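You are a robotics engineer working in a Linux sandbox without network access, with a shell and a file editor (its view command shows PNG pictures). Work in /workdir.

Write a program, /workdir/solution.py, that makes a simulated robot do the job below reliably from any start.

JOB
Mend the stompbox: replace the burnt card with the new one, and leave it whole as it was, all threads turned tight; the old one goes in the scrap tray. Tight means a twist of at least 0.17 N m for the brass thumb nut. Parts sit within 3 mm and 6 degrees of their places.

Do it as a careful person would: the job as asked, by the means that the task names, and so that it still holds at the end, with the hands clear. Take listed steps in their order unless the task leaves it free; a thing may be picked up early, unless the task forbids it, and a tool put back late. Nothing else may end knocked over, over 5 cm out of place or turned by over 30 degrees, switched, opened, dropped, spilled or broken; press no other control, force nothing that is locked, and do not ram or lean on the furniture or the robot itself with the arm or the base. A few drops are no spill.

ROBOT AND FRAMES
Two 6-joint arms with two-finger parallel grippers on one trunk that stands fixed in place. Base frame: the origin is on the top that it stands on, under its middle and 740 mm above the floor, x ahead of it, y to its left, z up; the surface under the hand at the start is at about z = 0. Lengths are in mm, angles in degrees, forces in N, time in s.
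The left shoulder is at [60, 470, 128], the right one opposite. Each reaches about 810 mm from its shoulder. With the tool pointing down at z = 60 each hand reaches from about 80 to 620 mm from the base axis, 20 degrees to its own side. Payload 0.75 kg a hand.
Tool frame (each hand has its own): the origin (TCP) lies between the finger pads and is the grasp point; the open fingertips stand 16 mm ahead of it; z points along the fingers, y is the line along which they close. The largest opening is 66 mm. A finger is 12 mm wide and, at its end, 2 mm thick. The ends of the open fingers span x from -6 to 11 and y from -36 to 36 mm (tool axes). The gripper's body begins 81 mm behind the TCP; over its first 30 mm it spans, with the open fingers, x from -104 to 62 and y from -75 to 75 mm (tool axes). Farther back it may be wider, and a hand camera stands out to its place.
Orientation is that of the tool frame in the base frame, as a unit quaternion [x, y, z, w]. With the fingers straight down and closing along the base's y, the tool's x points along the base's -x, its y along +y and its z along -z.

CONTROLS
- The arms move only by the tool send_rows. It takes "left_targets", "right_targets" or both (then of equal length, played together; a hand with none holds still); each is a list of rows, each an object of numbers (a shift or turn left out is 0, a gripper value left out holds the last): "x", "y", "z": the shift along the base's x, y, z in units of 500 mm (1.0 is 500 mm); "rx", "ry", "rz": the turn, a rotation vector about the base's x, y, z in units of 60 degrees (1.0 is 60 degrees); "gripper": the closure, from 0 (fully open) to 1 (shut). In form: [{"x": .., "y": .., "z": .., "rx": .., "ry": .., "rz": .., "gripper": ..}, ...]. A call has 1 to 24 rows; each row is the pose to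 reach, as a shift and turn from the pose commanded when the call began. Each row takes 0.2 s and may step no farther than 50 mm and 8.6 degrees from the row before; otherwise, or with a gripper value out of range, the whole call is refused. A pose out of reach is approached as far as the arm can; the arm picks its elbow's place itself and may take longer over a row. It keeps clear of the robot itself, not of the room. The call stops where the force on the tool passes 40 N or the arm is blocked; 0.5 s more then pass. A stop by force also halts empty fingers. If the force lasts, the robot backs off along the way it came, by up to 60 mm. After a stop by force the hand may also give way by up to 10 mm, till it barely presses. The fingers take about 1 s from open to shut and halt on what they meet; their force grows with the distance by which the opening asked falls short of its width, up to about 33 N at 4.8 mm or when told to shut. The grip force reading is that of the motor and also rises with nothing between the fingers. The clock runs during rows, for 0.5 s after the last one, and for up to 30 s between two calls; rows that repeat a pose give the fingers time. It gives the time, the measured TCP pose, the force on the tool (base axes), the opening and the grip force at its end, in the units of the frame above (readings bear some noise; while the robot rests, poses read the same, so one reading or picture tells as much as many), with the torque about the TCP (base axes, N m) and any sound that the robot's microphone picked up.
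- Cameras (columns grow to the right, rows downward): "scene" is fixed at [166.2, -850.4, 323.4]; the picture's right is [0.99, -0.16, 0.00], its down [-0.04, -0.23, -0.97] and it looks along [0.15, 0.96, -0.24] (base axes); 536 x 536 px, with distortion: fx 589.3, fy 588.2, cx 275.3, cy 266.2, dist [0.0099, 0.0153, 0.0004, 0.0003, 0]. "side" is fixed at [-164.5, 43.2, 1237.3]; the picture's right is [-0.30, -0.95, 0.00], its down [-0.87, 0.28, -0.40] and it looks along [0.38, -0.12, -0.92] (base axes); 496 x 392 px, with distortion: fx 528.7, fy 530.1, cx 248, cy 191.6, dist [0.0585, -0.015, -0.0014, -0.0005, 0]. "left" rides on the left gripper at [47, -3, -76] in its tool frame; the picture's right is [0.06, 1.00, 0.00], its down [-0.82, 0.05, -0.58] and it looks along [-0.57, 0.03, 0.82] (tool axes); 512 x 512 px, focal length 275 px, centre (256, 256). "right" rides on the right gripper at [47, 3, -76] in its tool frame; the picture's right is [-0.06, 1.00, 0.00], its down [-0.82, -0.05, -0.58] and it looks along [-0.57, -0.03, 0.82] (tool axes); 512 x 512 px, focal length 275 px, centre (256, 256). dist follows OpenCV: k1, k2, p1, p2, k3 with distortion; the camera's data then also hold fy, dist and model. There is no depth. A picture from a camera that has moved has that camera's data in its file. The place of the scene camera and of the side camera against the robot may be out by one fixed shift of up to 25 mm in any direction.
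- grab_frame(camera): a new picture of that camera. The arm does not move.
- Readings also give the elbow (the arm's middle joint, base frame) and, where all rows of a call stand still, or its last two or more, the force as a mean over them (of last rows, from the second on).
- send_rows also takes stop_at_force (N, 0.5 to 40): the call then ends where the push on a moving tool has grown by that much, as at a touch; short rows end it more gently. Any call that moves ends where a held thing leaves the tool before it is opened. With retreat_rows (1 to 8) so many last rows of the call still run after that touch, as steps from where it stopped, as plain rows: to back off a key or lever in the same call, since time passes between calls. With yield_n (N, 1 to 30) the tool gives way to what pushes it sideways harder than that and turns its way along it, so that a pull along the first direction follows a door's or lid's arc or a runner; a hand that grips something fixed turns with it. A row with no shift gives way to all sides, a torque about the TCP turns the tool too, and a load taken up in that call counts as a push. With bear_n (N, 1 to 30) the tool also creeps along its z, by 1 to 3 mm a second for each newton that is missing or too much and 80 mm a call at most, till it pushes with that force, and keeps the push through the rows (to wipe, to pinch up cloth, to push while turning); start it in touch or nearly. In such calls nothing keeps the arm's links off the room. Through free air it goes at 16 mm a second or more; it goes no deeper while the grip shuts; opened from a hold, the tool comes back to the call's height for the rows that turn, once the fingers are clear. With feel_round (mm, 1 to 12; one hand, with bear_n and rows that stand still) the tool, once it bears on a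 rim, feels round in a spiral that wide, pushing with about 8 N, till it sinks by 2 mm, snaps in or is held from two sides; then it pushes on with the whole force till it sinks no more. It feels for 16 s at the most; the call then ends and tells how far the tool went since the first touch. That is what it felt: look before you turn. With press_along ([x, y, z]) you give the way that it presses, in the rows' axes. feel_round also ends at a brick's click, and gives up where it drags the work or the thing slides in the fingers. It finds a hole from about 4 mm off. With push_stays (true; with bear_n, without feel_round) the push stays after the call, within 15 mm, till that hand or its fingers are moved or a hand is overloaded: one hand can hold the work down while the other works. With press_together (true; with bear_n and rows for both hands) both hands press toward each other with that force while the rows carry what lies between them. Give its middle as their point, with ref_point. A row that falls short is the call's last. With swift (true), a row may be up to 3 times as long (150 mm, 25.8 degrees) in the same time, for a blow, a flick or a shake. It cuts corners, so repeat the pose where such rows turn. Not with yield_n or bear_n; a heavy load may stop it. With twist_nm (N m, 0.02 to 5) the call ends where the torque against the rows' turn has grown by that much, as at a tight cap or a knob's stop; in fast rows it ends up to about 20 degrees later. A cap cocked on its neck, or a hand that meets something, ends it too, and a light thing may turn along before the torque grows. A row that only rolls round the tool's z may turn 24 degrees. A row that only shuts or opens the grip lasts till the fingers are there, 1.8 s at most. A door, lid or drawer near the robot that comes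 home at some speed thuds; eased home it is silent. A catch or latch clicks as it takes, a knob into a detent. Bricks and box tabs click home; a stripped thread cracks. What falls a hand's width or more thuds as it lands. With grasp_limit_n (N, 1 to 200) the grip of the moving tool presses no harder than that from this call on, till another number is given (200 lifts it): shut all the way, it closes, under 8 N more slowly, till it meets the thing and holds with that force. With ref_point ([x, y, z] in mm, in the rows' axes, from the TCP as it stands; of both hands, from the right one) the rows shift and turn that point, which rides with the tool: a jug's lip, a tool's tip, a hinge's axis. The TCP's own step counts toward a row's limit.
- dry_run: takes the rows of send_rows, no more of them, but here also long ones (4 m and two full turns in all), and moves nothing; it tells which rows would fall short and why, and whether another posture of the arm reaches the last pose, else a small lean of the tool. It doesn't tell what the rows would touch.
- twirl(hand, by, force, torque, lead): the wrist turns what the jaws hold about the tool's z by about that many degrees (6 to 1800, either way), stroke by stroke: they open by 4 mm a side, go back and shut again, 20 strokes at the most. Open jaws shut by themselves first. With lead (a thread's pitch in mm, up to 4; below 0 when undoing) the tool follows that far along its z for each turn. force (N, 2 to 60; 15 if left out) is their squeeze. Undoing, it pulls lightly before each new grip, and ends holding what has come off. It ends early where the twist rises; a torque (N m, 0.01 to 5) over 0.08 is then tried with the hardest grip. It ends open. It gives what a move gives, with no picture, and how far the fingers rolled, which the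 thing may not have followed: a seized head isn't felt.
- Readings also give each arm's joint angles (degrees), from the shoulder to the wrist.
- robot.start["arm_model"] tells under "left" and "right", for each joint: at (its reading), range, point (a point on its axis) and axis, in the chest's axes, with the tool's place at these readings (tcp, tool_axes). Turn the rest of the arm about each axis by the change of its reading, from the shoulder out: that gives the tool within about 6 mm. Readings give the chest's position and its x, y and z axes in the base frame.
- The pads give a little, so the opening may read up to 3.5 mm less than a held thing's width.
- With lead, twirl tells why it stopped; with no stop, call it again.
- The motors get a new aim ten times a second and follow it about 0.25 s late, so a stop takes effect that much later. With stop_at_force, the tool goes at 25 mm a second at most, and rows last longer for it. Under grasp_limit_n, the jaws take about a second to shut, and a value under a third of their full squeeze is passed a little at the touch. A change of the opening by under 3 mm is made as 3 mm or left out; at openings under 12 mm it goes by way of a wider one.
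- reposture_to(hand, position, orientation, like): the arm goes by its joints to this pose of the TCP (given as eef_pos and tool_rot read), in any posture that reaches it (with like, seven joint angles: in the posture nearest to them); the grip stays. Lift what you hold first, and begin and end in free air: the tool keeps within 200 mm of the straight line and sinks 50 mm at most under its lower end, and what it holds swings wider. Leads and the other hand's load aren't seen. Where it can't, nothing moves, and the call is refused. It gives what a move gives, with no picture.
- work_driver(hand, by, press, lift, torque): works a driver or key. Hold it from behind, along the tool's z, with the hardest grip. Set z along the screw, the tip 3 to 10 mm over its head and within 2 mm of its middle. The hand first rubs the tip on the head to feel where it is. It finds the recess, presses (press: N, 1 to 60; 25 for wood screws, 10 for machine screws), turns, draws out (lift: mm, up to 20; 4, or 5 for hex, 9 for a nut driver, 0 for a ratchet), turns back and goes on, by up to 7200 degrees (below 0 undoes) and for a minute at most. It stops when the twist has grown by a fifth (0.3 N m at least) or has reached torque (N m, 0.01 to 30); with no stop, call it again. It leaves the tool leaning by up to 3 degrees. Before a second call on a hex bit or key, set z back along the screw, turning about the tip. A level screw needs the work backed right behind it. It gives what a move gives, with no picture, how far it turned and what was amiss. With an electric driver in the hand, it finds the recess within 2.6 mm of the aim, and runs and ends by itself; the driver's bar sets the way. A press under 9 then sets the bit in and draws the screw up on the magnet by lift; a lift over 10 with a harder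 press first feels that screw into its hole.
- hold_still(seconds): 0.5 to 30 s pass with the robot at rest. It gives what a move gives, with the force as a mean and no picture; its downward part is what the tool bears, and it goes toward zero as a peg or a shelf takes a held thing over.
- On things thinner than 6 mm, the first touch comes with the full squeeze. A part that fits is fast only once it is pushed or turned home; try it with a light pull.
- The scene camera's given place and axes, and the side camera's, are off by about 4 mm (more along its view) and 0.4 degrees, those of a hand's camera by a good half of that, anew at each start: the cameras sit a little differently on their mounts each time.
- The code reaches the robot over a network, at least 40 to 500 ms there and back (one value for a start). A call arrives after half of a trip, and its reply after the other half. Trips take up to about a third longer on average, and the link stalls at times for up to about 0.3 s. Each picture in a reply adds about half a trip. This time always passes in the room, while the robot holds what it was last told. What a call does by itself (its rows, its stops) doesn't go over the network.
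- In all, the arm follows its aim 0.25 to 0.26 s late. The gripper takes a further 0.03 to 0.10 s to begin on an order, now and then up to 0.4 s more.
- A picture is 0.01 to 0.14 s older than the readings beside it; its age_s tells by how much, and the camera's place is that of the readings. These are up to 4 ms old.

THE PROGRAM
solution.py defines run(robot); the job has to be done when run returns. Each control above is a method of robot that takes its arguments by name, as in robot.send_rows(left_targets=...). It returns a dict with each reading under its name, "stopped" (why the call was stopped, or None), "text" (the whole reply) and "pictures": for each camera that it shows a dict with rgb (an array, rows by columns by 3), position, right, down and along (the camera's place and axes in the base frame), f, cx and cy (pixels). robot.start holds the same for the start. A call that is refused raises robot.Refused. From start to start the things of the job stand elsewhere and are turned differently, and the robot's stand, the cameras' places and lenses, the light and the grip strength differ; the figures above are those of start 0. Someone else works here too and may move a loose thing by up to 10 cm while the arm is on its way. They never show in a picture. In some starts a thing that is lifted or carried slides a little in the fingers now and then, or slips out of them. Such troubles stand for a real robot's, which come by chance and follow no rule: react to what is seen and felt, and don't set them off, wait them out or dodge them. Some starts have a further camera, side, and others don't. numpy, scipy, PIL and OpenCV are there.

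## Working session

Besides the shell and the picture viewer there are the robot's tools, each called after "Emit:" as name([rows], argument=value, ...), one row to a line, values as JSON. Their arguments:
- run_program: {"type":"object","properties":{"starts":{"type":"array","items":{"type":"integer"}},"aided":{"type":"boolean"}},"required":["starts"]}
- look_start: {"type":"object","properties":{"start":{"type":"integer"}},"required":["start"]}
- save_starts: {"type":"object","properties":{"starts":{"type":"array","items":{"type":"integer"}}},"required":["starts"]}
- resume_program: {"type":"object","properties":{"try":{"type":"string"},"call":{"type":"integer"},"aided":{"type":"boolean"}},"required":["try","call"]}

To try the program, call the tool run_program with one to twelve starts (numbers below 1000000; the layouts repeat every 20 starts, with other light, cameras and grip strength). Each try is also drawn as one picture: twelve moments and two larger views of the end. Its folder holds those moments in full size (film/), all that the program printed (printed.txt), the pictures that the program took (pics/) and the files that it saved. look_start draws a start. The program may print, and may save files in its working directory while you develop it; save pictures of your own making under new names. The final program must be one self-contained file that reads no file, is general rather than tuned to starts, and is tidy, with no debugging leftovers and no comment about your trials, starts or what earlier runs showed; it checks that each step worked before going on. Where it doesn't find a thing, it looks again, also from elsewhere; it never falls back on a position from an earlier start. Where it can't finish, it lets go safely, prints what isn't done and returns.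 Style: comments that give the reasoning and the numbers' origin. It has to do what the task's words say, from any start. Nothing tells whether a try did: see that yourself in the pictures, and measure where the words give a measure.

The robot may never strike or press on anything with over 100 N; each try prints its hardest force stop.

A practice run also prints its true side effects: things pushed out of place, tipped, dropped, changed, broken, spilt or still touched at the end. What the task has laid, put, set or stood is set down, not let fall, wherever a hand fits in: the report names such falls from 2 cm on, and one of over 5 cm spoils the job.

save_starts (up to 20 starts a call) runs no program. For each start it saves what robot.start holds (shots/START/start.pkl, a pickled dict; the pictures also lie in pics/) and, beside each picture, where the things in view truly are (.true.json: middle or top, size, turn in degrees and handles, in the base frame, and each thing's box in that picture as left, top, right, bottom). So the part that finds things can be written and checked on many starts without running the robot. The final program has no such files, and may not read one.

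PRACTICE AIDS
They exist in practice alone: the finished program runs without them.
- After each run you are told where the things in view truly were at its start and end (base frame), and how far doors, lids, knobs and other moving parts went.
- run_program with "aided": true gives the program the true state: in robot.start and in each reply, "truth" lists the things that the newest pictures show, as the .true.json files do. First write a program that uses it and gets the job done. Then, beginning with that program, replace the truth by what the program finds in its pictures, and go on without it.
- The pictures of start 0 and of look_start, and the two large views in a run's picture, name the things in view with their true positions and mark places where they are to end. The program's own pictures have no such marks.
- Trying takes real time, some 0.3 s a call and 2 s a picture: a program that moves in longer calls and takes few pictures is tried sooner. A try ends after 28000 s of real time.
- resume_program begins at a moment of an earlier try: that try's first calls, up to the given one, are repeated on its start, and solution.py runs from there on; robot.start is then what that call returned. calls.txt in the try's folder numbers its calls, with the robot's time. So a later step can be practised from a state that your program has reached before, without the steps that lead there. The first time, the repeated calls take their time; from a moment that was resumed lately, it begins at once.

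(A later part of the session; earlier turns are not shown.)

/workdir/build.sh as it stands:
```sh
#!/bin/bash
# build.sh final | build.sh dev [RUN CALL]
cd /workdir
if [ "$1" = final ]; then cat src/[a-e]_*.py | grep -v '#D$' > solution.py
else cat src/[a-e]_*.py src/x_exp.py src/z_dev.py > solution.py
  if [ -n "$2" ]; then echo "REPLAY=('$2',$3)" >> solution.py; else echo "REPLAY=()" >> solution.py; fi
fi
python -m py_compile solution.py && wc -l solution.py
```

```bash
cd /workdir && cat > src/x_exp.py <<'EOF'

def experiment(job): pass
SEED=0
def DROP(part,S): return None
EOF
./build.sh final && awk 'length>120' solution.py | wc -l && grep -n "say(\|rep(\|dbg\|LOG\|JL\|#D\|open(\|truth\|pickle\|mark(\|keep(\|drawn(\|strayed(\|experiment" solution.py; python -m pyflakes solution.py 2>&1 | head; grep -n -i "start [0-9]\|trial\|earlier run\|tries" solution.py | head; python - <<'EOF'
import ast,builtins
src=open('/workdir/solution.py').read(); t=ast.parse(src)
defined=set(dir(builtins))
for n in ast.walk(t):
    if isinstance(n,(ast.FunctionDef,ast.ClassDef)): defined.add(n.name)
    elif isinstance(n,ast.Name) and isinstance(n.ctx,ast.Store): defined.add(n.id)
    elif isinstance(n,ast.arg): defined.add(n.arg)
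    elif isinstance(n,ast.alias): defined.add(n.asname or n.name)
    elif isinstance(n,ast.ExceptHandler) and n.name: defined.add(n.name)
print('undefined',{n.id for n in ast.walk(t) if isinstance(n,ast.Name) and n.id not in defined})
used={n.id for n in ast.walk(t) if isinstance(n,ast.Name) and isinstance(n.ctx,ast.Load)}|{n.attr for n in ast.walk(t) if isinstance(n,ast.Attribute) and isinstance(n.ctx,ast.Load)}
print('unused defs',[n.name for n in ast.walk(t) if isinstance(n,(ast.FunctionDef,ast.ClassDef)) and n.name not in used])
for f in ast.walk(t):
    if isinstance(f,ast.FunctionDef):
        st={n.id for n in ast.walk(f) if isinstance(n,ast.Name) and isinstance(n.ctx,ast.Store)}; ld={n.id for n in ast.walk(f) if isinstance(n,ast.Name) and isinstance(n.ctx,ast.Load)}
        if st-ld-{'_'}: print('unused local',f.name,st-ld-{'_'})
print('unused attrs',{n.attr for n in ast.walk(t) if isinstance(n,ast.Attribute) and isinstance(n.ctx,ast.Store)}-used)
EOF
cp solution.py bak/solution_final_062.py
```

```text
1859 solution.py
0
3:The arms are soft, and their readings are millimetres and degrees from the truth, while the seats leave under a
python3.13: No module named pyflakes
1066:                tries = [self.part.fit(view, T @ pose((x, 0, z * depth)), (12, 8, 5, 3, 2), slack, others)
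1068:                fit = max([fit, *tries], key=lambda other: other.share + 0.1 * (other is fit))
1167:        The arm is too soft sideways to slide a part about, so it tries one spot after another. The pictures are good
undefined set()
unused defs []
unused local search {'total'}
unused attrs set()
```

Emit:
run_program(starts=[224,225,226,227,228,229,230,231,232,233,234,235], aided=false)

```text
start 224: the program ran to its end; ended at 1004 s after 563 calls; force stops 0; side effects: none; picture: runs/062_start224/film.png
truly, at the start (base frame, mm): stompbox middle [163.0, 19.0, 29.0], turned -55.0 degrees; stompbox cover middle [190.0, 37.0, 28.0], turned -55.0 degrees; new card middle [300.0, 208.0, 22.0], turned -97.0 degrees; brass thumb nut middle [158.0, 83.0, 55.0], turned -55.0 degrees; brass thumb nut middle [222.0, -9.0, 55.0], turned -55.0 degrees; scrap tray top [313.0, -190.0, 4.0], turned -86.0 degrees; spares board middle [288.0, 210.0, 8.0], turned -97.0 degrees; scrap tray middle [313.0, -190.0, 13.0], turned -86.0 degrees; stompbox leaflet middle [562.0, -13.0, 133.0], turned -78.0 degrees; red synth plug middle [270.0, 456.0, 7.0], turned -90.0 degrees; red synth lead middle [386.0, 468.0, 2.0]; red synth plug middle [270.0, 480.0, 7.0], turned -90.0 degrees; yellow synth lead middle [386.0, 515.0, 2.0]; blue synth plug middle [270.0, -455.0, 7.0], turned -90.0 degrees; blue synth lead middle [386.0, -468.0, 2.0]; purple synth lead middle [386.0, 561.0, 2.0]
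truly, at the end (base frame, mm): stompbox middle [163.0, 18.0, 29.0], turned -55.0 degrees; stompbox cover middle [190.0, 38.0, 28.0], turned -55.0 degrees; new card middle [190.0, 37.0, 22.0], turned -55.0 degrees; brass thumb nut middle [158.0, 83.0, 55.0], turned 138.0 degrees; brass thumb nut middle [222.0, -8.0, 55.0], turned 139.0 degrees; burnt card middle [313.0, -188.0, 17.0], turned -84.0 degrees; scrap tray top [313.0, -190.0, 4.0], turned -86.0 degrees; red synth plug middle [270.0, 456.0, 7.0], turned -90.0 degrees; blue synth plug middle [270.0, -455.0, 7.0], turned -90.0 degrees; spares board middle [288.0, 210.0, 8.0], turned -97.0 degrees; red synth plug middle [270.0, 480.0, 7.0], turned -90.0 degrees; blue synth plug middle [270.0, -481.0, 7.0], turned -90.0 degrees; scrap tray middle [313.0, -190.0, 13.0], turned -86.0 degrees; green synth plug middle [270.0, -501.0, 7.0], turned -90.0 degrees; green synth plug middle [270.0, -527.0, 7.0], turned -90.0 degrees; white synth plug middle [270.0, -547.0, 7.0], turned -90.0 degrees
Setback: the cover slipped out of the fingers.
The stompbox is mended.

start 225: the program ran to its end; ended at 1022 s after 605 calls; force stops 0; side effects: none; picture: runs/062_start225/film.png
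truly, at the start (base frame, mm): stompbox middle [205.0, 20.0, 29.0], turned -148.0 degrees; stompbox cover middle [223.0, -8.0, 28.0], turned -148.0 degrees; new card middle [355.0, 235.0, 22.0], turned -96.0 degrees; brass thumb nut middle [270.0, 22.0, 55.0], turned -148.0 degrees; brass thumb nut middle [176.0, -38.0, 55.0], turned -148.0 degrees; scrap tray top [345.0, -234.0, 4.0], turned -94.0 degrees; spares board middle [343.0, 236.0, 8.0], turned -96.0 degrees; scrap tray middle [345.0, -234.0, 13.0], turned -94.0 degrees; stompbox leaflet middle [618.0, 18.0, 133.0], turned -79.0 degrees; red synth plug middle [320.0, 455.0, 7.0], turned -90.0 degrees; red synth lead middle [436.0, 468.0, 2.0]; red synth plug middle [320.0, 480.0, 7.0], turned -90.0 degrees; yellow synth plug middle [320.0, 502.0, 7.0], turned -90.0 degrees; yellow synth lead middle [436.0, 514.0, 2.0]; yellow synth plug middle [320.0, 526.0, 7.0], turned -90.0 degrees; blue synth plug middle [320.0, -456.0, 7.0], turned -90.0 degrees
truly, at the end (base frame, mm): stompbox middle [206.0, 34.0, 29.0], turned -148.0 degrees; stompbox cover middle [224.0, 7.0, 28.0], turned -148.0 degrees; new card middle [223.0, 6.0, 22.0], turned -148.0 degrees; brass thumb nut middle [271.0, 36.0, 55.0], turned 54.0 degrees; brass thumb nut middle [176.0, -24.0, 55.0], turned 108.0 degrees; burnt card middle [347.0, -236.0, 17.0], turned -94.0 degrees; scrap tray top [345.0, -234.0, 4.0], turned -94.0 degrees; spares board middle [343.0, 236.0, 8.0], turned -96.0 degrees; red synth plug middle [320.0, 455.0, 7.0], turned -90.0 degrees; blue synth plug middle [320.0, -456.0, 7.0], turned -90.0 degrees; scrap tray middle [345.0, -234.0, 13.0], turned -94.0 degrees; red synth plug middle [320.0, 480.0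, 7.0], turned -90.0 degrees; blue synth plug middle [320.0, -481.0, 7.0], turned -90.0 degrees; yellow synth plug middle [320.0, 502.0, 7.0], turned -90.0 degrees; green synth plug middle [320.0, -502.0, 7.0], turned -90.0 degrees; yellow synth plug middle [320.0, 526.0, 7.0], turned -90.0 degrees
The stompbox is mended.

start 226: the program ran to its end; ended at 1207 s after 660 calls; force stops 0; side effects: none; picture: runs/062_start226/film.png
truly, at the start (base frame, mm): stompbox middle [356.0, -21.0, 29.0], turned -66.0 degrees; stompbox cover middle [386.0, -8.0, 28.0], turned -66.0 degrees; new card middle [309.0, 230.0, 22.0], turned -79.0 degrees; brass thumb nut middle [363.0, 43.0, 55.0], turned -66.0 degrees; brass thumb nut middle [409.0, -59.0, 55.0], turned -66.0 degrees; scrap tray top [290.0, -231.0, 4.0], turned -121.0 degrees; spares board middle [297.0, 228.0, 8.0], turned -79.0 degrees; scrap tray middle [290.0, -231.0, 13.0], turned -121.0 degrees; stompbox leaflet middle [575.0, 3.0, 133.0], turned -92.0 degrees; blue synth plug middle [270.0, -456.0, 7.0], turned -90.0 degrees; red synth lead middle [386.0, 468.0, 2.0]; blue synth lead middle [386.0, -468.0, 2.0]; blue synth plug middle [270.0, -481.0, 7.0], turned -90.0 degrees; yellow synth plug middle [270.0, 502.0, 7.0], turned -90.0 degrees; green synth plug middle [270.0, -502.0, 7.0], turned -90.0 degrees; yellow synth lead middle [386.0, 514.0, 2.0]
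truly, at the end (base frame, mm): stompbox middle [358.0, -21.0, 29.0], turned -65.0 degrees; stompbox cover middle [387.0, -7.0, 28.0], turned -65.0 degrees; new card middle [387.0, -7.0, 22.0], turned -65.0 degrees; brass thumb nut middle [364.0, 44.0, 55.0], turned 147.0 degrees; brass thumb nut middle [411.0, -58.0, 55.0], turned 143.0 degrees; burnt card middle [293.0, -233.0, 17.0], turned 58.0 degrees; scrap tray top [290.0, -231.0, 4.0], turned -121.0 degrees; scrap tray middle [290.0, -231.0, 13.0], turned -121.0 degrees; spares board middle [297.0, 228.0, 8.0], turned -79.0 degrees; blue synth plug middle [270.0, -456.0, 7.0], turned -90.0 degrees; blue synth plug middle [270.0, -481.0, 7.0], turned -90.0 degrees; green synth plug middle [270.0, -502.0, 7.0], turned -90.0 degrees; yellow synth plug middle [270.0, 502.0, 7.0], turned -90.0 degrees; green synth plug middle [270.0, -527.0, 7.0], turned -90.0 degrees; yellow synth plug middle [270.0, 526.0, 7.0], turned -90.0 degrees; white synth plug middle [270.0, -548.0, 7.0], turned -90.0 degrees
Setback: the cover didn't go all the way down.
The stompbox is mended.

start 227: the program ran to its end; ended at 946 s after 559 calls; force stops 0; side effects: none; picture: runs/062_start227/film.png
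truly, at the start (base frame, mm): stompbox middle [179.0, 66.0, 29.0], turned -59.0 degrees; stompbox cover middle [207.0, 83.0, 28.0], turned -59.0 degrees; new card middle [263.0, 258.0, 22.0], turned -85.0 degrees; brass thumb nut middle [178.0, 131.0, 55.0], turned -59.0 degrees; brass thumb nut middle [236.0, 35.0, 55.0], turned -59.0 degrees; scrap tray top [242.0, -181.0, 4.0], turned -57.0 degrees; stompbox leaflet middle [521.0, 32.0, 133.0], turned -94.0 degrees; scrap tray middle [242.0, -181.0, 13.0], turned -57.0 degrees; spares board middle [251.0, 257.0, 8.0], turned -85.0 degrees; red synth plug middle [220.0, 506.0, 7.0], turned -90.0 degrees; red synth lead middle [336.0, 518.0, 2.0]; red synth plug middle [220.0, 530.0, 7.0], turned -90.0 degrees; yellow synth plug middle [220.0, 552.0, 7.0], turned -90.0 degrees; yellow synth lead middle [336.0, 565.0, 2.0]; blue synth lead middle [336.0, -418.0, 2.0]; yellow synth plug middle [220.0, 577.0, 7.0], turned -90.0 degrees
truly, at the end (base frame, mm): stompbox middle [180.0, 59.0, 29.0], turned -60.0 degrees; stompbox cover middle [207.0, 75.0, 28.0], turned -60.0 degrees; new card middle [208.0, 75.0, 22.0], turned -60.0 degrees; brass thumb nut middle [180.0, 124.0, 55.0], turned 148.0 degrees; brass thumb nut middle [236.0, 27.0, 55.0], turned 135.0 degrees; burnt card middle [246.0, -181.0, 17.0], turned -57.0 degrees; scrap tray top [242.0, -181.0, 4.0], turned -57.0 degrees; blue synth plug middle [220.0, -405.0, 7.0], turned -90.0 degrees; spares board middle [251.0, 257.0, 8.0], turned -85.0 degrees; blue synth plug middle [220.0, -431.0, 7.0], turned -90.0 degrees; green synth plug middle [220.0, -451.0, 7.0], turned -90.0 degrees; scrap tray middle [242.0, -181.0, 13.0], turned -57.0 degrees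; green synth plug middle [220.0, -477.0, 7.0], turned -90.0 degrees; red synth plug middle [220.0, 506.0, 7.0], turned -90.0 degrees; white synth plug middle [220.0, -497.0, 7.0], turned -90.0 degrees; blue synth lead middle [336.0, -418.0, 2.0]
The stompbox is mended.

start 228: the program ran to its end; ended at 992 s after 593 calls; force stops 0; side effects: none; picture: runs/062_start228/film.png
truly, at the start (base frame, mm): stompbox middle [344.0, 72.0, 29.0], turned -139.0 degrees; stompbox cover middle [366.0, 47.0, 28.0], turned -139.0 degrees; new card middle [303.0, 274.0, 22.0], turned -109.0 degrees; brass thumb nut middle [408.0, 84.0, 55.0], turned -139.0 degrees; brass thumb nut middle [323.0, 10.0, 55.0], turned -139.0 degrees; scrap tray top [292.0, -156.0, 4.0], turned -80.0 degrees; scrap tray middle [292.0, -156.0, 13.0], turned -80.0 degrees; spares board middle [292.0, 278.0, 8.0], turned -109.0 degrees; stompbox leaflet middle [573.0, 29.0, 133.0], turned -91.0 degrees; blue synth lead middle [386.0, -418.0, 2.0]; red synth plug middle [270.0, 505.0, 7.0], turned -90.0 degrees; red synth lead middle [386.0, 518.0, 2.0]; red synth plug middle [270.0, 530.0, 7.0], turned -90.0 degrees; green synth lead middle [386.0, -464.0, 2.0]; yellow synth plug middle [270.0, 552.0, 7.0], turned -90.0 degrees
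truly, at the end (base frame, mm): stompbox middle [347.0, 82.0, 29.0], turned -138.0 degrees; stompbox cover middle [370.0, 57.0, 28.0], turned -138.0 degrees; new card middle [369.0, 58.0, 22.0], turned -138.0 degrees; brass thumb nut middle [411.0, 95.0, 55.0], turned 67.0 degrees; brass thumb nut middle [328.0, 20.0, 55.0], turned 81.0 degrees; burnt card middle [298.0, -161.0, 17.0], turned -80.0 degrees; scrap tray top [292.0, -156.0, 4.0], turned -80.0 degrees; spares board middle [291.0, 278.0, 8.0], turned -109.0 degrees; blue synth plug middle [270.0, -406.0, 7.0], turned -90.0 degrees; blue synth plug middle [270.0, -431.0, 7.0], turned -90.0 degrees; green synth plug middle [270.0, -452.0, 7.0], turned -90.0 degrees; green synth plug middle [270.0, -477.0, 7.0], turned -90.0 degrees; white synth plug middle [270.0, -498.0, 7.0], turned -90.0 degrees; red synth plug middle [270.0, 505.0, 7.0], turned -90.0 degrees; scrap tray middle [292.0, -156.0, 13.0], turned -80.0 degrees; white synth plug middle [270.0, -523.0, 7.0], turned -90.0 degrees
Setback: the thumb nut was lost from sight.
The stompbox is mended.

start 229: the program ran to its end; ended at 1153 s after 557 calls; force stops 0; side effects: none; picture: runs/062_start229/film.png
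truly, at the start (base frame, mm): stompbox middle [239.0, 29.0, 29.0], turned -125.0 degrees; stompbox cover middle [266.0, 10.0, 28.0], turned -125.0 degrees; new card middle [360.0, 213.0, 22.0], turned -87.0 degrees; brass thumb nut middle [299.0, 55.0, 55.0], turned -125.0 degrees; brass thumb nut middle [234.0, -36.0, 55.0], turned -125.0 degrees; scrap tray top [360.0, -227.0, 4.0], turned -89.0 degrees; spares board middle [348.0, 212.0, 8.0], turned -87.0 degrees; scrap tray middle [360.0, -227.0, 13.0], turned -89.0 degrees; red synth plug middle [320.0, 455.0, 7.0], turned -90.0 degrees; stompbox leaflet middle [649.0, -9.0, 133.0], turned -93.0 degrees; blue synth plug middle [320.0, -456.0, 7.0], turned -90.0 degrees; red synth plug middle [320.0, 480.0, 7.0], turned -90.0 degrees; red synth lead middle [436.0, 468.0, 2.0]; blue synth plug middle [320.0, -481.0, 7.0], turned -90.0 degrees; blue synth lead middle [436.0, -468.0, 2.0]; yellow synth plug middle [320.0, 502.0, 7.0], turned -90.0 degrees
truly, at the end (base frame, mm): stompbox middle [240.0, 35.0, 29.0], turned -129.0 degrees; stompbox cover middle [265.0, 14.0, 28.0], turned -129.0 degrees; new card middle [265.0, 15.0, 22.0], turned -129.0 degrees; brass thumb nut middle [300.0, 58.0, 55.0], turned 66.0 degrees; brass thumb nut middle [230.0, -29.0, 55.0], turned 72.0 degrees; burnt card middle [353.0, -232.0, 17.0], turned -90.0 degrees; scrap tray top [360.0, -227.0, 4.0], turned -89.0 degrees; red synth plug middle [320.0, 455.0, 7.0], turned -90.0 degrees; blue synth plug middle [320.0, -456.0, 7.0], turned -90.0 degrees; spares board middle [348.0, 212.0, 8.0], turned -87.0 degrees; red synth plug middle [320.0, 480.0, 7.0], turned -90.0 degrees; scrap tray middle [360.0, -227.0, 13.0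], turned -89.0 degrees; blue synth plug middle [320.0, -481.0, 7.0], turned -90.0 degrees; yellow synth plug middle [320.0, 502.0, 7.0], turned -90.0 degrees; yellow synth plug middle [320.0, 526.0, 7.0], turned -90.0 degrees; purple synth plug middle [320.0, 548.0, 7.0], turned -90.0 degrees
The stompbox is mended.

start 230: the program ran to its end; ended at 1065 s after 611 calls; force stops 0; side effects: none; picture: runs/062_start230/film.png
truly, at the start (base frame, mm): stompbox middle [217.0, -1.0, 29.0], turned -97.0 degrees; stompbox cover middle [250.0, -5.0, 28.0], turned -97.0 degrees; new card middle [308.0, 236.0, 22.0], turned -102.0 degrees; brass thumb nut middle [257.0, 50.0, 55.0], turned -97.0 degrees; brass thumb nut middle [242.0, -61.0, 55.0], turned -97.0 degrees; scrap tray top [292.0, -204.0, 4.0], turned -74.0 degrees; scrap tray middle [292.0, -204.0, 13.0], turned -74.0 degrees; spares board middle [296.0, 239.0, 8.0], turned -102.0 degrees; stompbox leaflet middle [573.0, 27.0, 133.0], turned -96.0 degrees; red synth plug middle [270.0, 455.0, 7.0], turned -90.0 degrees; blue synth plug middle [270.0, -456.0, 7.0], turned -90.0 degrees; red synth lead middle [386.0, 468.0, 2.0]; blue synth lead middle [386.0, -468.0, 2.0]
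truly, at the end (base frame, mm): stompbox middle [217.0, 3.0, 29.0], turned -95.0 degrees; stompbox cover middle [249.0, 1.0, 28.0], turned -94.0 degrees; new card middle [250.0, 0.0, 22.0], turned -95.0 degrees; brass thumb nut middle [255.0, 56.0, 55.0], turned 112.0 degrees; brass thumb nut middle [245.0, -55.0, 55.0], turned 118.0 degrees; burnt card middle [290.0, -202.0, 17.0], turned -73.0 degrees; scrap tray top [292.0, -204.0, 4.0], turned -74.0 degrees; spares board middle [296.0, 239.0, 8.0], turned -102.0 degrees; red synth plug middle [270.0, 455.0, 7.0], turned -90.0 degrees; blue synth plug middle [270.0, -456.0, 7.0], turned -90.0 degrees; scrap tray middle [292.0, -204.0, 13.0], turned -74.0 degrees; blue synth plug middle [270.0, -481.0, 7.0], turned -90.0 degrees; green synth plug middle [270.0, -502.0, 7.0], turned -90.0 degrees; green synth plug middle [270.0, -527.0, 7.0], turned -90.0 degrees; white synth plug middle [270.0, -548.0, 7.0], turned -90.0 degrees; blue synth lead middle [386.0, -468.0, 2.0]
The stompbox is mended.

start 231: the program ran to its end; ended at 1006 s after 593 calls; force stops 0; side effects: none; picture: runs/062_start231/film.png
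truly, at the start (base frame, mm): stompbox middle [340.0, -27.0, 29.0], turned -66.0 degrees; stompbox cover middle [370.0, -14.0, 28.0], turned -66.0 degrees; new card middle [305.0, 166.0, 22.0], turned -115.0 degrees; brass thumb nut middle [347.0, 37.0, 55.0], turned -66.0 degrees; brass thumb nut middle [393.0, -65.0, 55.0], turned -66.0 degrees; scrap tray top [312.0, -237.0, 4.0], turned -96.0 degrees; spares board middle [294.0, 171.0, 8.0], turned -115.0 degrees; scrap tray middle [312.0, -237.0, 13.0], turned -96.0 degrees; stompbox leaflet middle [590.0, -42.0, 133.0], turned -84.0 degrees; red synth plug middle [270.0, 405.0, 7.0], turned -90.0 degrees; red synth lead middle [386.0, 418.0, 2.0]; red synth plug middle [270.0, 430.0, 7.0], turned -90.0 degrees; yellow synth plug middle [270.0, 452.0, 7.0], turned -90.0 degrees; yellow synth lead middle [386.0, 464.0, 2.0]; yellow synth plug middle [270.0, 476.0, 7.0], turned -90.0 degrees; purple synth plug middle [270.0, 498.0, 7.0], turned -90.0 degrees
truly, at the end (base frame, mm): stompbox middle [331.0, -35.0, 29.0], turned -65.0 degrees; stompbox cover middle [362.0, -19.0, 28.0], turned -65.0 degrees; new card middle [361.0, -21.0, 22.0], turned -65.0 degrees; brass thumb nut middle [338.0, 30.0, 55.0], turned 150.0 degrees; brass thumb nut middle [385.0, -72.0, 55.0], turned 140.0 degrees; burnt card middle [312.0, -238.0, 17.0], turned -94.0 degrees; scrap tray top [312.0, -237.0, 4.0], turned -96.0 degrees; red synth plug middle [270.0, 405.0, 7.0], turned -90.0 degrees; red synth plug middle [270.0, 430.0, 7.0], turned -90.0 degrees; scrap tray middle [312.0, -237.0, 13.0], turned -96.0 degrees; yellow synth plug middle [270.0, 452.0, 7.0], turned -90.0 degrees; yellow synth plug middle [270.0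, 476.0, 7.0], turned -90.0 degrees; purple synth plug middle [270.0, 498.0, 7.0], turned -90.0 degrees; spares board middle [293.0, 171.0, 8.0], turned -115.0 degrees; blue synth plug middle [270.0, -506.0, 7.0], turned -90.0 degrees; purple synth plug middle [270.0, 522.0, 7.0], turned -90.0 degrees
The stompbox is mended.

start 232: the program ran to its end; ended at 987 s after 596 calls; force stops 0; side effects: none; picture: runs/062_start232/film.png
truly, at the start (base frame, mm): stompbox middle [391.0, -18.0, 29.0], turned -97.0 degrees; stompbox cover middle [423.0, -22.0, 28.0], turned -97.0 degrees; new card middle [362.0, 165.0, 22.0], turned -96.0 degrees; brass thumb nut middle [430.0, 34.0, 55.0], turned -97.0 degrees; brass thumb nut middle [417.0, -77.0, 55.0], turned -97.0 degrees; scrap tray top [361.0, -231.0, 4.0], turned -107.0 degrees; scrap tray middle [361.0, -231.0, 13.0], turned -107.0 degrees; spares board middle [350.0, 166.0, 8.0], turned -96.0 degrees; stompbox leaflet middle [614.0, -67.0, 133.0], turned -93.0 degrees; red synth plug middle [320.0, 405.0, 7.0], turned -90.0 degrees; red synth plug middle [320.0, 430.0, 7.0], turned -90.0 degrees; blue synth plug middle [320.0, -506.0, 7.0], turned -90.0 degrees; red synth lead middle [436.0, 418.0, 2.0]; yellow synth plug middle [320.0, 452.0, 7.0], turned -90.0 degrees; blue synth plug middle [320.0, -531.0, 7.0], turned -90.0 degrees; blue synth lead middle [436.0, -518.0, 2.0]
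truly, at the end (base frame, mm): stompbox middle [382.0, -18.0, 29.0], turned -99.0 degrees; stompbox cover middle [416.0, -23.0, 28.0], turned -98.0 degrees; new card middle [415.0, -23.0, 22.0], turned -99.0 degrees; brass thumb nut middle [423.0, 32.0, 55.0], turned 119.0 degrees; brass thumb nut middle [406.0, -79.0, 55.0], turned 120.0 degrees; burnt card middle [360.0, -229.0, 17.0], turned -105.0 degrees; scrap tray top [362.0, -231.0, 4.0], turned -107.0 degrees; red synth plug middle [320.0, 405.0, 7.0], turned -90.0 degrees; red synth plug middle [320.0, 430.0, 7.0], turned -90.0 degrees; yellow synth plug middle [320.0, 452.0, 7.0], turned -90.0 degrees; yellow synth plug middle [320.0, 476.0, 7.0], turned -90.0 degrees; scrap tray middle [362.0, -231.0, 13.0], turned -107.0 degrees; purple synth plug middle [320.0, 498.0, 7.0], turned -90.0 degrees; blue synth plug middle [320.0, -506.0, 7.0], turned -90.0 degrees; purple synth plug middle [320.0, 522.0, 7.0], turned -90.0 degrees; spares board middle [349.0, 166.0, 8.0], turned -97.0 degrees
The stompbox is mended.

start 233: the program ran to its end; ended at 1022 s after 612 calls; force stops 0; side effects: none; picture: runs/062_start233/film.png
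truly, at the start (base frame, mm): stompbox middle [359.0, 25.0, 29.0], turned -61.0 degrees; stompbox cover middle [388.0, 41.0, 28.0], turned -61.0 degrees; new card middle [306.0, 229.0, 22.0], turned -81.0 degrees; brass thumb nut middle [361.0, 90.0, 55.0], turned -61.0 degrees; brass thumb nut middle [415.0, -9.0, 55.0], turned -61.0 degrees; scrap tray top [313.0, -226.0, 4.0], turned -81.0 degrees; spares board middle [294.0, 227.0, 8.0], turned -81.0 degrees; scrap tray middle [313.0, -226.0, 13.0], turned -81.0 degrees; stompbox leaflet middle [590.0, -29.0, 133.0], turned -96.0 degrees; red synth lead middle [386.0, 468.0, 2.0]; yellow synth lead middle [386.0, 514.0, 2.0]; blue synth plug middle [270.0, -456.0, 7.0], turned -90.0 degrees; blue synth lead middle [386.0, -468.0, 2.0]; blue synth plug middle [270.0, -481.0, 7.0], turned -90.0 degrees; green synth plug middle [270.0, -502.0, 7.0], turned -90.0 degrees; green synth lead middle [386.0, -514.0, 2.0]
truly, at the end (base frame, mm): stompbox middle [352.0, 21.0, 29.0], turned -65.0 degrees; stompbox cover middle [382.0, 34.0, 28.0], turned -65.0 degrees; new card middle [382.0, 35.0, 22.0], turned -66.0 degrees; brass thumb nut middle [359.0, 85.0, 55.0], turned 140.0 degrees; brass thumb nut middle [406.0, -16.0, 55.0], turned 153.0 degrees; burnt card middle [308.0, -234.0, 17.0], turned -81.0 degrees; scrap tray top [313.0, -226.0, 4.0], turned -81.0 degrees; spares board middle [294.0, 227.0, 8.0], turned -81.0 degrees; blue synth plug middle [270.0, -456.0, 7.0], turned -90.0 degrees; scrap tray middle [313.0, -226.0, 13.0], turned -81.0 degrees; blue synth plug middle [270.0, -481.0, 7.0], turned -90.0 degrees; green synth plug middle [270.0, -502.0, 7.0], turned -90.0 degrees; green synth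 plug middle [270.0, -527.0, 7.0], turned -90.0 degrees; white synth plug middle [270.0, -548.0, 7.0], turned -90.0 degrees; blue synth lead middle [386.0, -468.0, 2.0]; white synth plug middle [270.0, -573.0, 7.0], turned -90.0 degrees
Setback: the cover slipped out of the fingers.
The stompbox is mended.

start 234: the program ran to its end; ended at 1183 s after 605 calls; force stops 0; side effects: none; picture: runs/062_start234/film.png
truly, at the start (base frame, mm): stompbox middle [229.0, 8.0, 29.0], turned -158.0 degrees; stompbox cover middle [241.0, -23.0, 28.0], turned -158.0 degrees; new card middle [303.0, 211.0, 22.0], turned -83.0 degrees; brass thumb nut middle [293.0, -2.0, 55.0], turned -158.0 degrees; brass thumb nut middle [189.0, -44.0, 55.0], turned -158.0 degrees; scrap tray top [306.0, -233.0, 4.0], turned -102.0 degrees; scrap tray middle [306.0, -233.0, 13.0], turned -102.0 degrees; spares board middle [291.0, 209.0, 8.0], turned -83.0 degrees; stompbox leaflet middle [575.0, -10.0, 133.0], turned -95.0 degrees; blue synth lead middle [386.0, -468.0, 2.0]; green synth lead middle [386.0, -514.0, 2.0]; red synth plug middle [270.0, 455.0, 7.0], turned -90.0 degrees; red synth lead middle [386.0, 468.0, 2.0]; red synth plug middle [270.0, 480.0, 7.0], turned -90.0 degrees
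truly, at the end (base frame, mm): stompbox middle [230.0, 20.0, 29.0], turned -156.0 degrees; stompbox cover middle [244.0, -10.0, 28.0], turned -156.0 degrees; new card middle [244.0, -11.0, 22.0], turned -156.0 degrees; brass thumb nut middle [295.0, 12.0, 55.0], turned 128.0 degrees; brass thumb nut middle [193.0, -33.0, 55.0], turned 64.0 degrees; burnt card middle [308.0, -232.0, 17.0], turned -102.0 degrees; scrap tray top [306.0, -233.0, 4.0], turned -102.0 degrees; blue synth plug middle [270.0, -456.0, 7.0], turned -90.0 degrees; scrap tray middle [306.0, -233.0, 13.0], turned -102.0 degrees; spares board middle [291.0, 209.0, 8.0], turned -83.0 degrees; red synth plug middle [270.0, 455.0, 7.0], turned -90.0 degrees; blue synth plug middle [270.0, -481.0, 7.0], turned -90.0 degrees; green synth plug middle [270.0, -502.0, 7.0], turned -90.0 degrees; red synth plug middle [270.0, 480.0, 7.0], turned -90.0 degrees; yellow synth plug middle [270.0, 502.0, 7.0], turned -90.0 degrees; green synth plug middle [270.0, -527.0, 7.0], turned -90.0 degrees
The stompbox is mended.

start 235: the program ran to its end; ended at 1032 s after 592 calls; force stops 0; side effects: none; picture: runs/062_start235/film.png
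truly, at the start (base frame, mm): stompbox middle [312.0, 25.0, 29.0], turned -122.0 degrees; stompbox cover middle [340.0, 8.0, 28.0], turned -122.0 degrees; new card middle [296.0, 227.0, 22.0], turned -98.0 degrees; brass thumb nut middle [370.0, 56.0, 55.0], turned -122.0 degrees; brass thumb nut middle [311.0, -40.0, 55.0], turned -122.0 degrees; scrap tray top [295.0, -219.0, 4.0], turned -97.0 degrees; scrap tray middle [295.0, -219.0, 13.0], turned -97.0 degrees; spares board middle [284.0, 229.0, 8.0], turned -98.0 degrees; stompbox leaflet middle [563.0, 24.0, 133.0], turned -92.0 degrees; blue synth plug middle [270.0, -456.0, 7.0], turned -90.0 degrees; blue synth lead middle [386.0, -468.0, 2.0]; blue synth plug middle [270.0, -481.0, 7.0], turned -90.0 degrees; red synth lead middle [386.0, 468.0, 2.0]; green synth plug middle [270.0, -502.0, 7.0], turned -90.0 degrees; green synth lead middle [386.0, -514.0, 2.0]; green synth plug middle [270.0, -527.0, 7.0], turned -90.0 degrees
truly, at the end (base frame, mm): stompbox middle [311.0, 29.0, 29.0], turned -122.0 degrees; stompbox cover middle [339.0, 12.0, 28.0], turned -122.0 degrees; new card middle [339.0, 12.0, 22.0], turned -122.0 degrees; brass thumb nut middle [369.0, 59.0, 55.0], turned 91.0 degrees; brass thumb nut middle [309.0, -36.0, 55.0], turned 83.0 degrees; burnt card middle [293.0, -220.0, 17.0], turned -100.0 degrees; scrap tray top [295.0, -219.0, 4.0], turned -97.0 degrees; spares board middle [284.0, 229.0, 8.0], turned -98.0 degrees; blue synth plug middle [270.0, -456.0, 7.0], turned -90.0 degrees; scrap tray middle [295.0, -219.0, 13.0], turned -97.0 degrees; blue synth plug middle [270.0, -481.0, 7.0], turned -90.0 degrees; green synth plug middle [270.0, -502.0, 7.0], turned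 -90.0 degrees; green synth plug middle [270.0, -527.0, 7.0], turned -90.0 degrees; white synth plug middle [270.0, -548.0, 7.0], turned -90.0 degrees; blue synth lead middle [386.0, -468.0, 2.0]; red synth lead middle [386.0, 468.0, 2.0]
The stompbox is mended.
```

```bash
cd /workdir && ls runs/062_start226 && cat runs/062_start226/printed.txt && tail -8 runs/062_start226/calls.txt | cut -c1-250 && python - <<'EOF'
import numpy as np
# true end poses as reported: box start, box end, cover, card, nut, nut, burnt card, tray
R={224:((163,19,-55),(163,18,-55),(190,38,-55),(190,37,-55),(158,83),(222,-8),(313,-188),(313,-190,-86)),
225:((205,20,-148),(206,34,-148),(224,7,-148),(223,6,-148),(271,36),(176,-24),(347,-236),(345,-234,-94)),
226:((356,-21,-66),(358,-21,-65),(387,-7,-65),(387,-7,-65),(364,44),(411,-58),(293,-233),(290,-231,-121)),
227:((179,66,-59),(180,59,-60),(207,75,-60),(208,75,-60),(180,124),(236,27),(246,-181),(242,-181,-57)),
228:((344,72,-139),(347,82,-138),(370,57,-138),(369,58,-138),(411,95),(328,20),(298,-161),(292,-156,-80)),
229:((239,29,-125),(240,35,-129),(265,14,-129),(265,15,-129),(300,58),(230,-29),(353,-232),(360,-227,-89)),
230:((217,-1,-97),(217,3,-95),(249,1,-94),(250,0,-95),(255,56),(245,-55),(290,-202),(292,-204,-74)),
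231:((340,-27,-66),(331,-35,-65),(362,-19,-65),(361,-21,-65),(338,30),(385,-72),(312,-238),(312,-237,-96)),
232:((391,-18,-97),(382,-18,-99),(416,-23,-98),(415,-23,-99),(423,32),(406,-79),(360,-229),(362,-231,-107)),
233:((359,25,-61),(352,21,-65),(382,34,-65),(382,35,-66),(359,85),(406,-16),(308,-234),(313,-226,-81)),
234:((229,8,-158),(230,20,-156),(244,-10,-156),(244,-11,-156),(295,12),(193,-33),(308,-232),(306,-233,-102)),
235:((312,25,-122),(311,29,-122),(339,12,-122),(339,12,-122),(369,59),(309,-36),(293,-220),(295,-219,-97))}
for s,(b0,b,c,k,n1,n2,u,t) in R.items():
    a=np.radians(b[2]); M=np.array([[np.cos(a),np.sin(a)],[-np.sin(a),np.cos(a)]]); loc=lambda p:M@(np.array(p[:2])-b[:2])
    print(s,'box moved %.0f mm %d deg | off place: cover %.1f/%d card %.1f/%d nuts %.1f %.1f | burnt from tray middle %.0f'%(np.hypot(b[0]-b0[0],b[1]-b0[1]),b[2]-b0[2],np.linalg.norm(loc(c)-(0,33)),c[2]-b[2],np.linalg.norm(loc(k)-(0,33)),k[2]-b[2],np.linalg.norm(loc(n1)-(-56,33)),np.linalg.norm(loc(n2)-(56,33)),np.hypot(u[0]-t[0],u[1]-t[1])))
EOF
```

```text
calls.txt
film
film.png
pics
printed.txt
solution.py
Setback: the cover didn't go all the way down.
The stompbox is mended.
653 1194.8 s send_rows
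654 1196.1 s send_rows
655 1197.5 s send_rows
656 1198.6 s send_rows
657 1200.4 s send_rows
658 1203.9 s send_rows
659 1204.1 s grab_frame
660 1206.7 s send_rows
224 box moved 1 mm 0 deg | off place: cover 1.1/0 card 0.1/0 nuts 0.2 1.0 | burnt from tray middle 2
225 box moved 14 mm 0 deg | off place: cover 1.1/0 card 0.5/0 nuts 0.3 0.3 | burnt from tray middle 3
226 box moved 2 mm 1 deg | off place: cover 0.9/0 card 0.9/0 nuts 0.4 0.6 | burnt from tray middle 4
227 box moved 7 mm -1 deg | off place: cover 1.7/0 card 0.8/0 nuts 0.6 0.6 | burnt from tray middle 4
228 box moved 10 mm 1 deg | off place: cover 1.0/0 card 0.5/0 nuts 0.3 0.5 | burnt from tray middle 8
229 box moved 6 mm -4 deg | off place: cover 0.7/0 card 1.0/0 nuts 0.9 0.5 | burnt from tray middle 9
230 box moved 4 mm 2 deg | off place: cover 1.2/1 card 0.2/0 nuts 0.3 0.7 | burnt from tray middle 3
231 box moved 12 mm 1 deg | off place: cover 2.3/0 card 0.1/0 nuts 0.8 0.5 | burnt from tray middle 1
232 box moved 9 mm -2 deg | off place: cover 1.4/1 card 0.4/0 nuts 0.4 0.6 | burnt from tray middle 3
233 box moved 8 mm -4 deg | off place: cover 1.0/0 card 0.1/-1 nuts 1.0 0.5 | burnt from tray middle 9
234 box moved 12 mm 2 deg | off place: cover 0.6/0 card 1.0/0 nuts 0.8 0.7 | burnt from tray middle 2
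235 box moved 4 mm 0 deg | off place: cover 0.5/0 card 0.5/0 nuts 0.3 0.3 | burnt from tray middle 2
```

View /workdir/runs/062_start226/film.png

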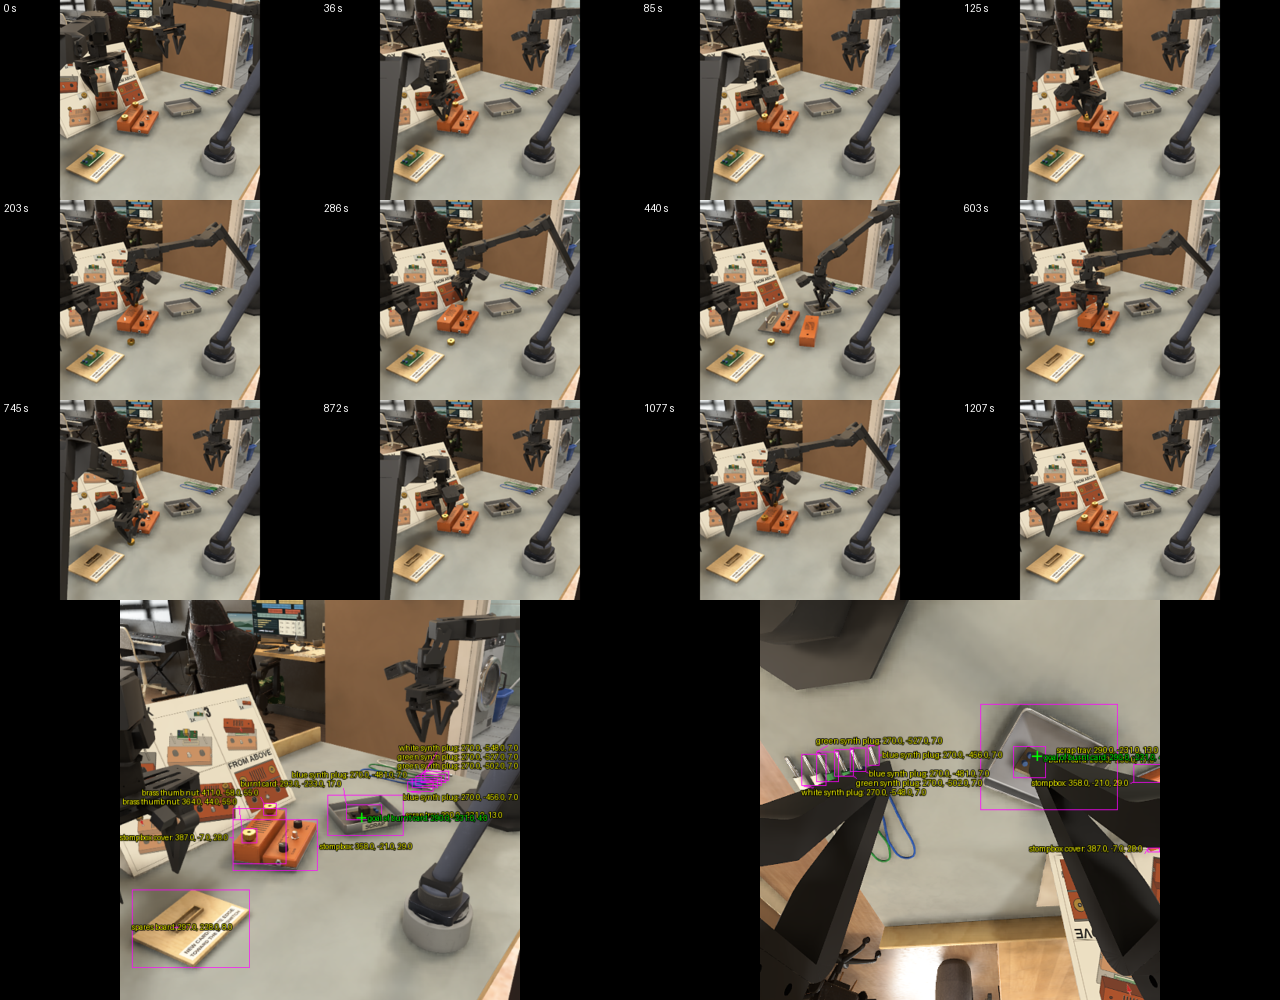

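```bash
cd /workdir && ./build.sh dev
```

```text
1972 solution.py
```

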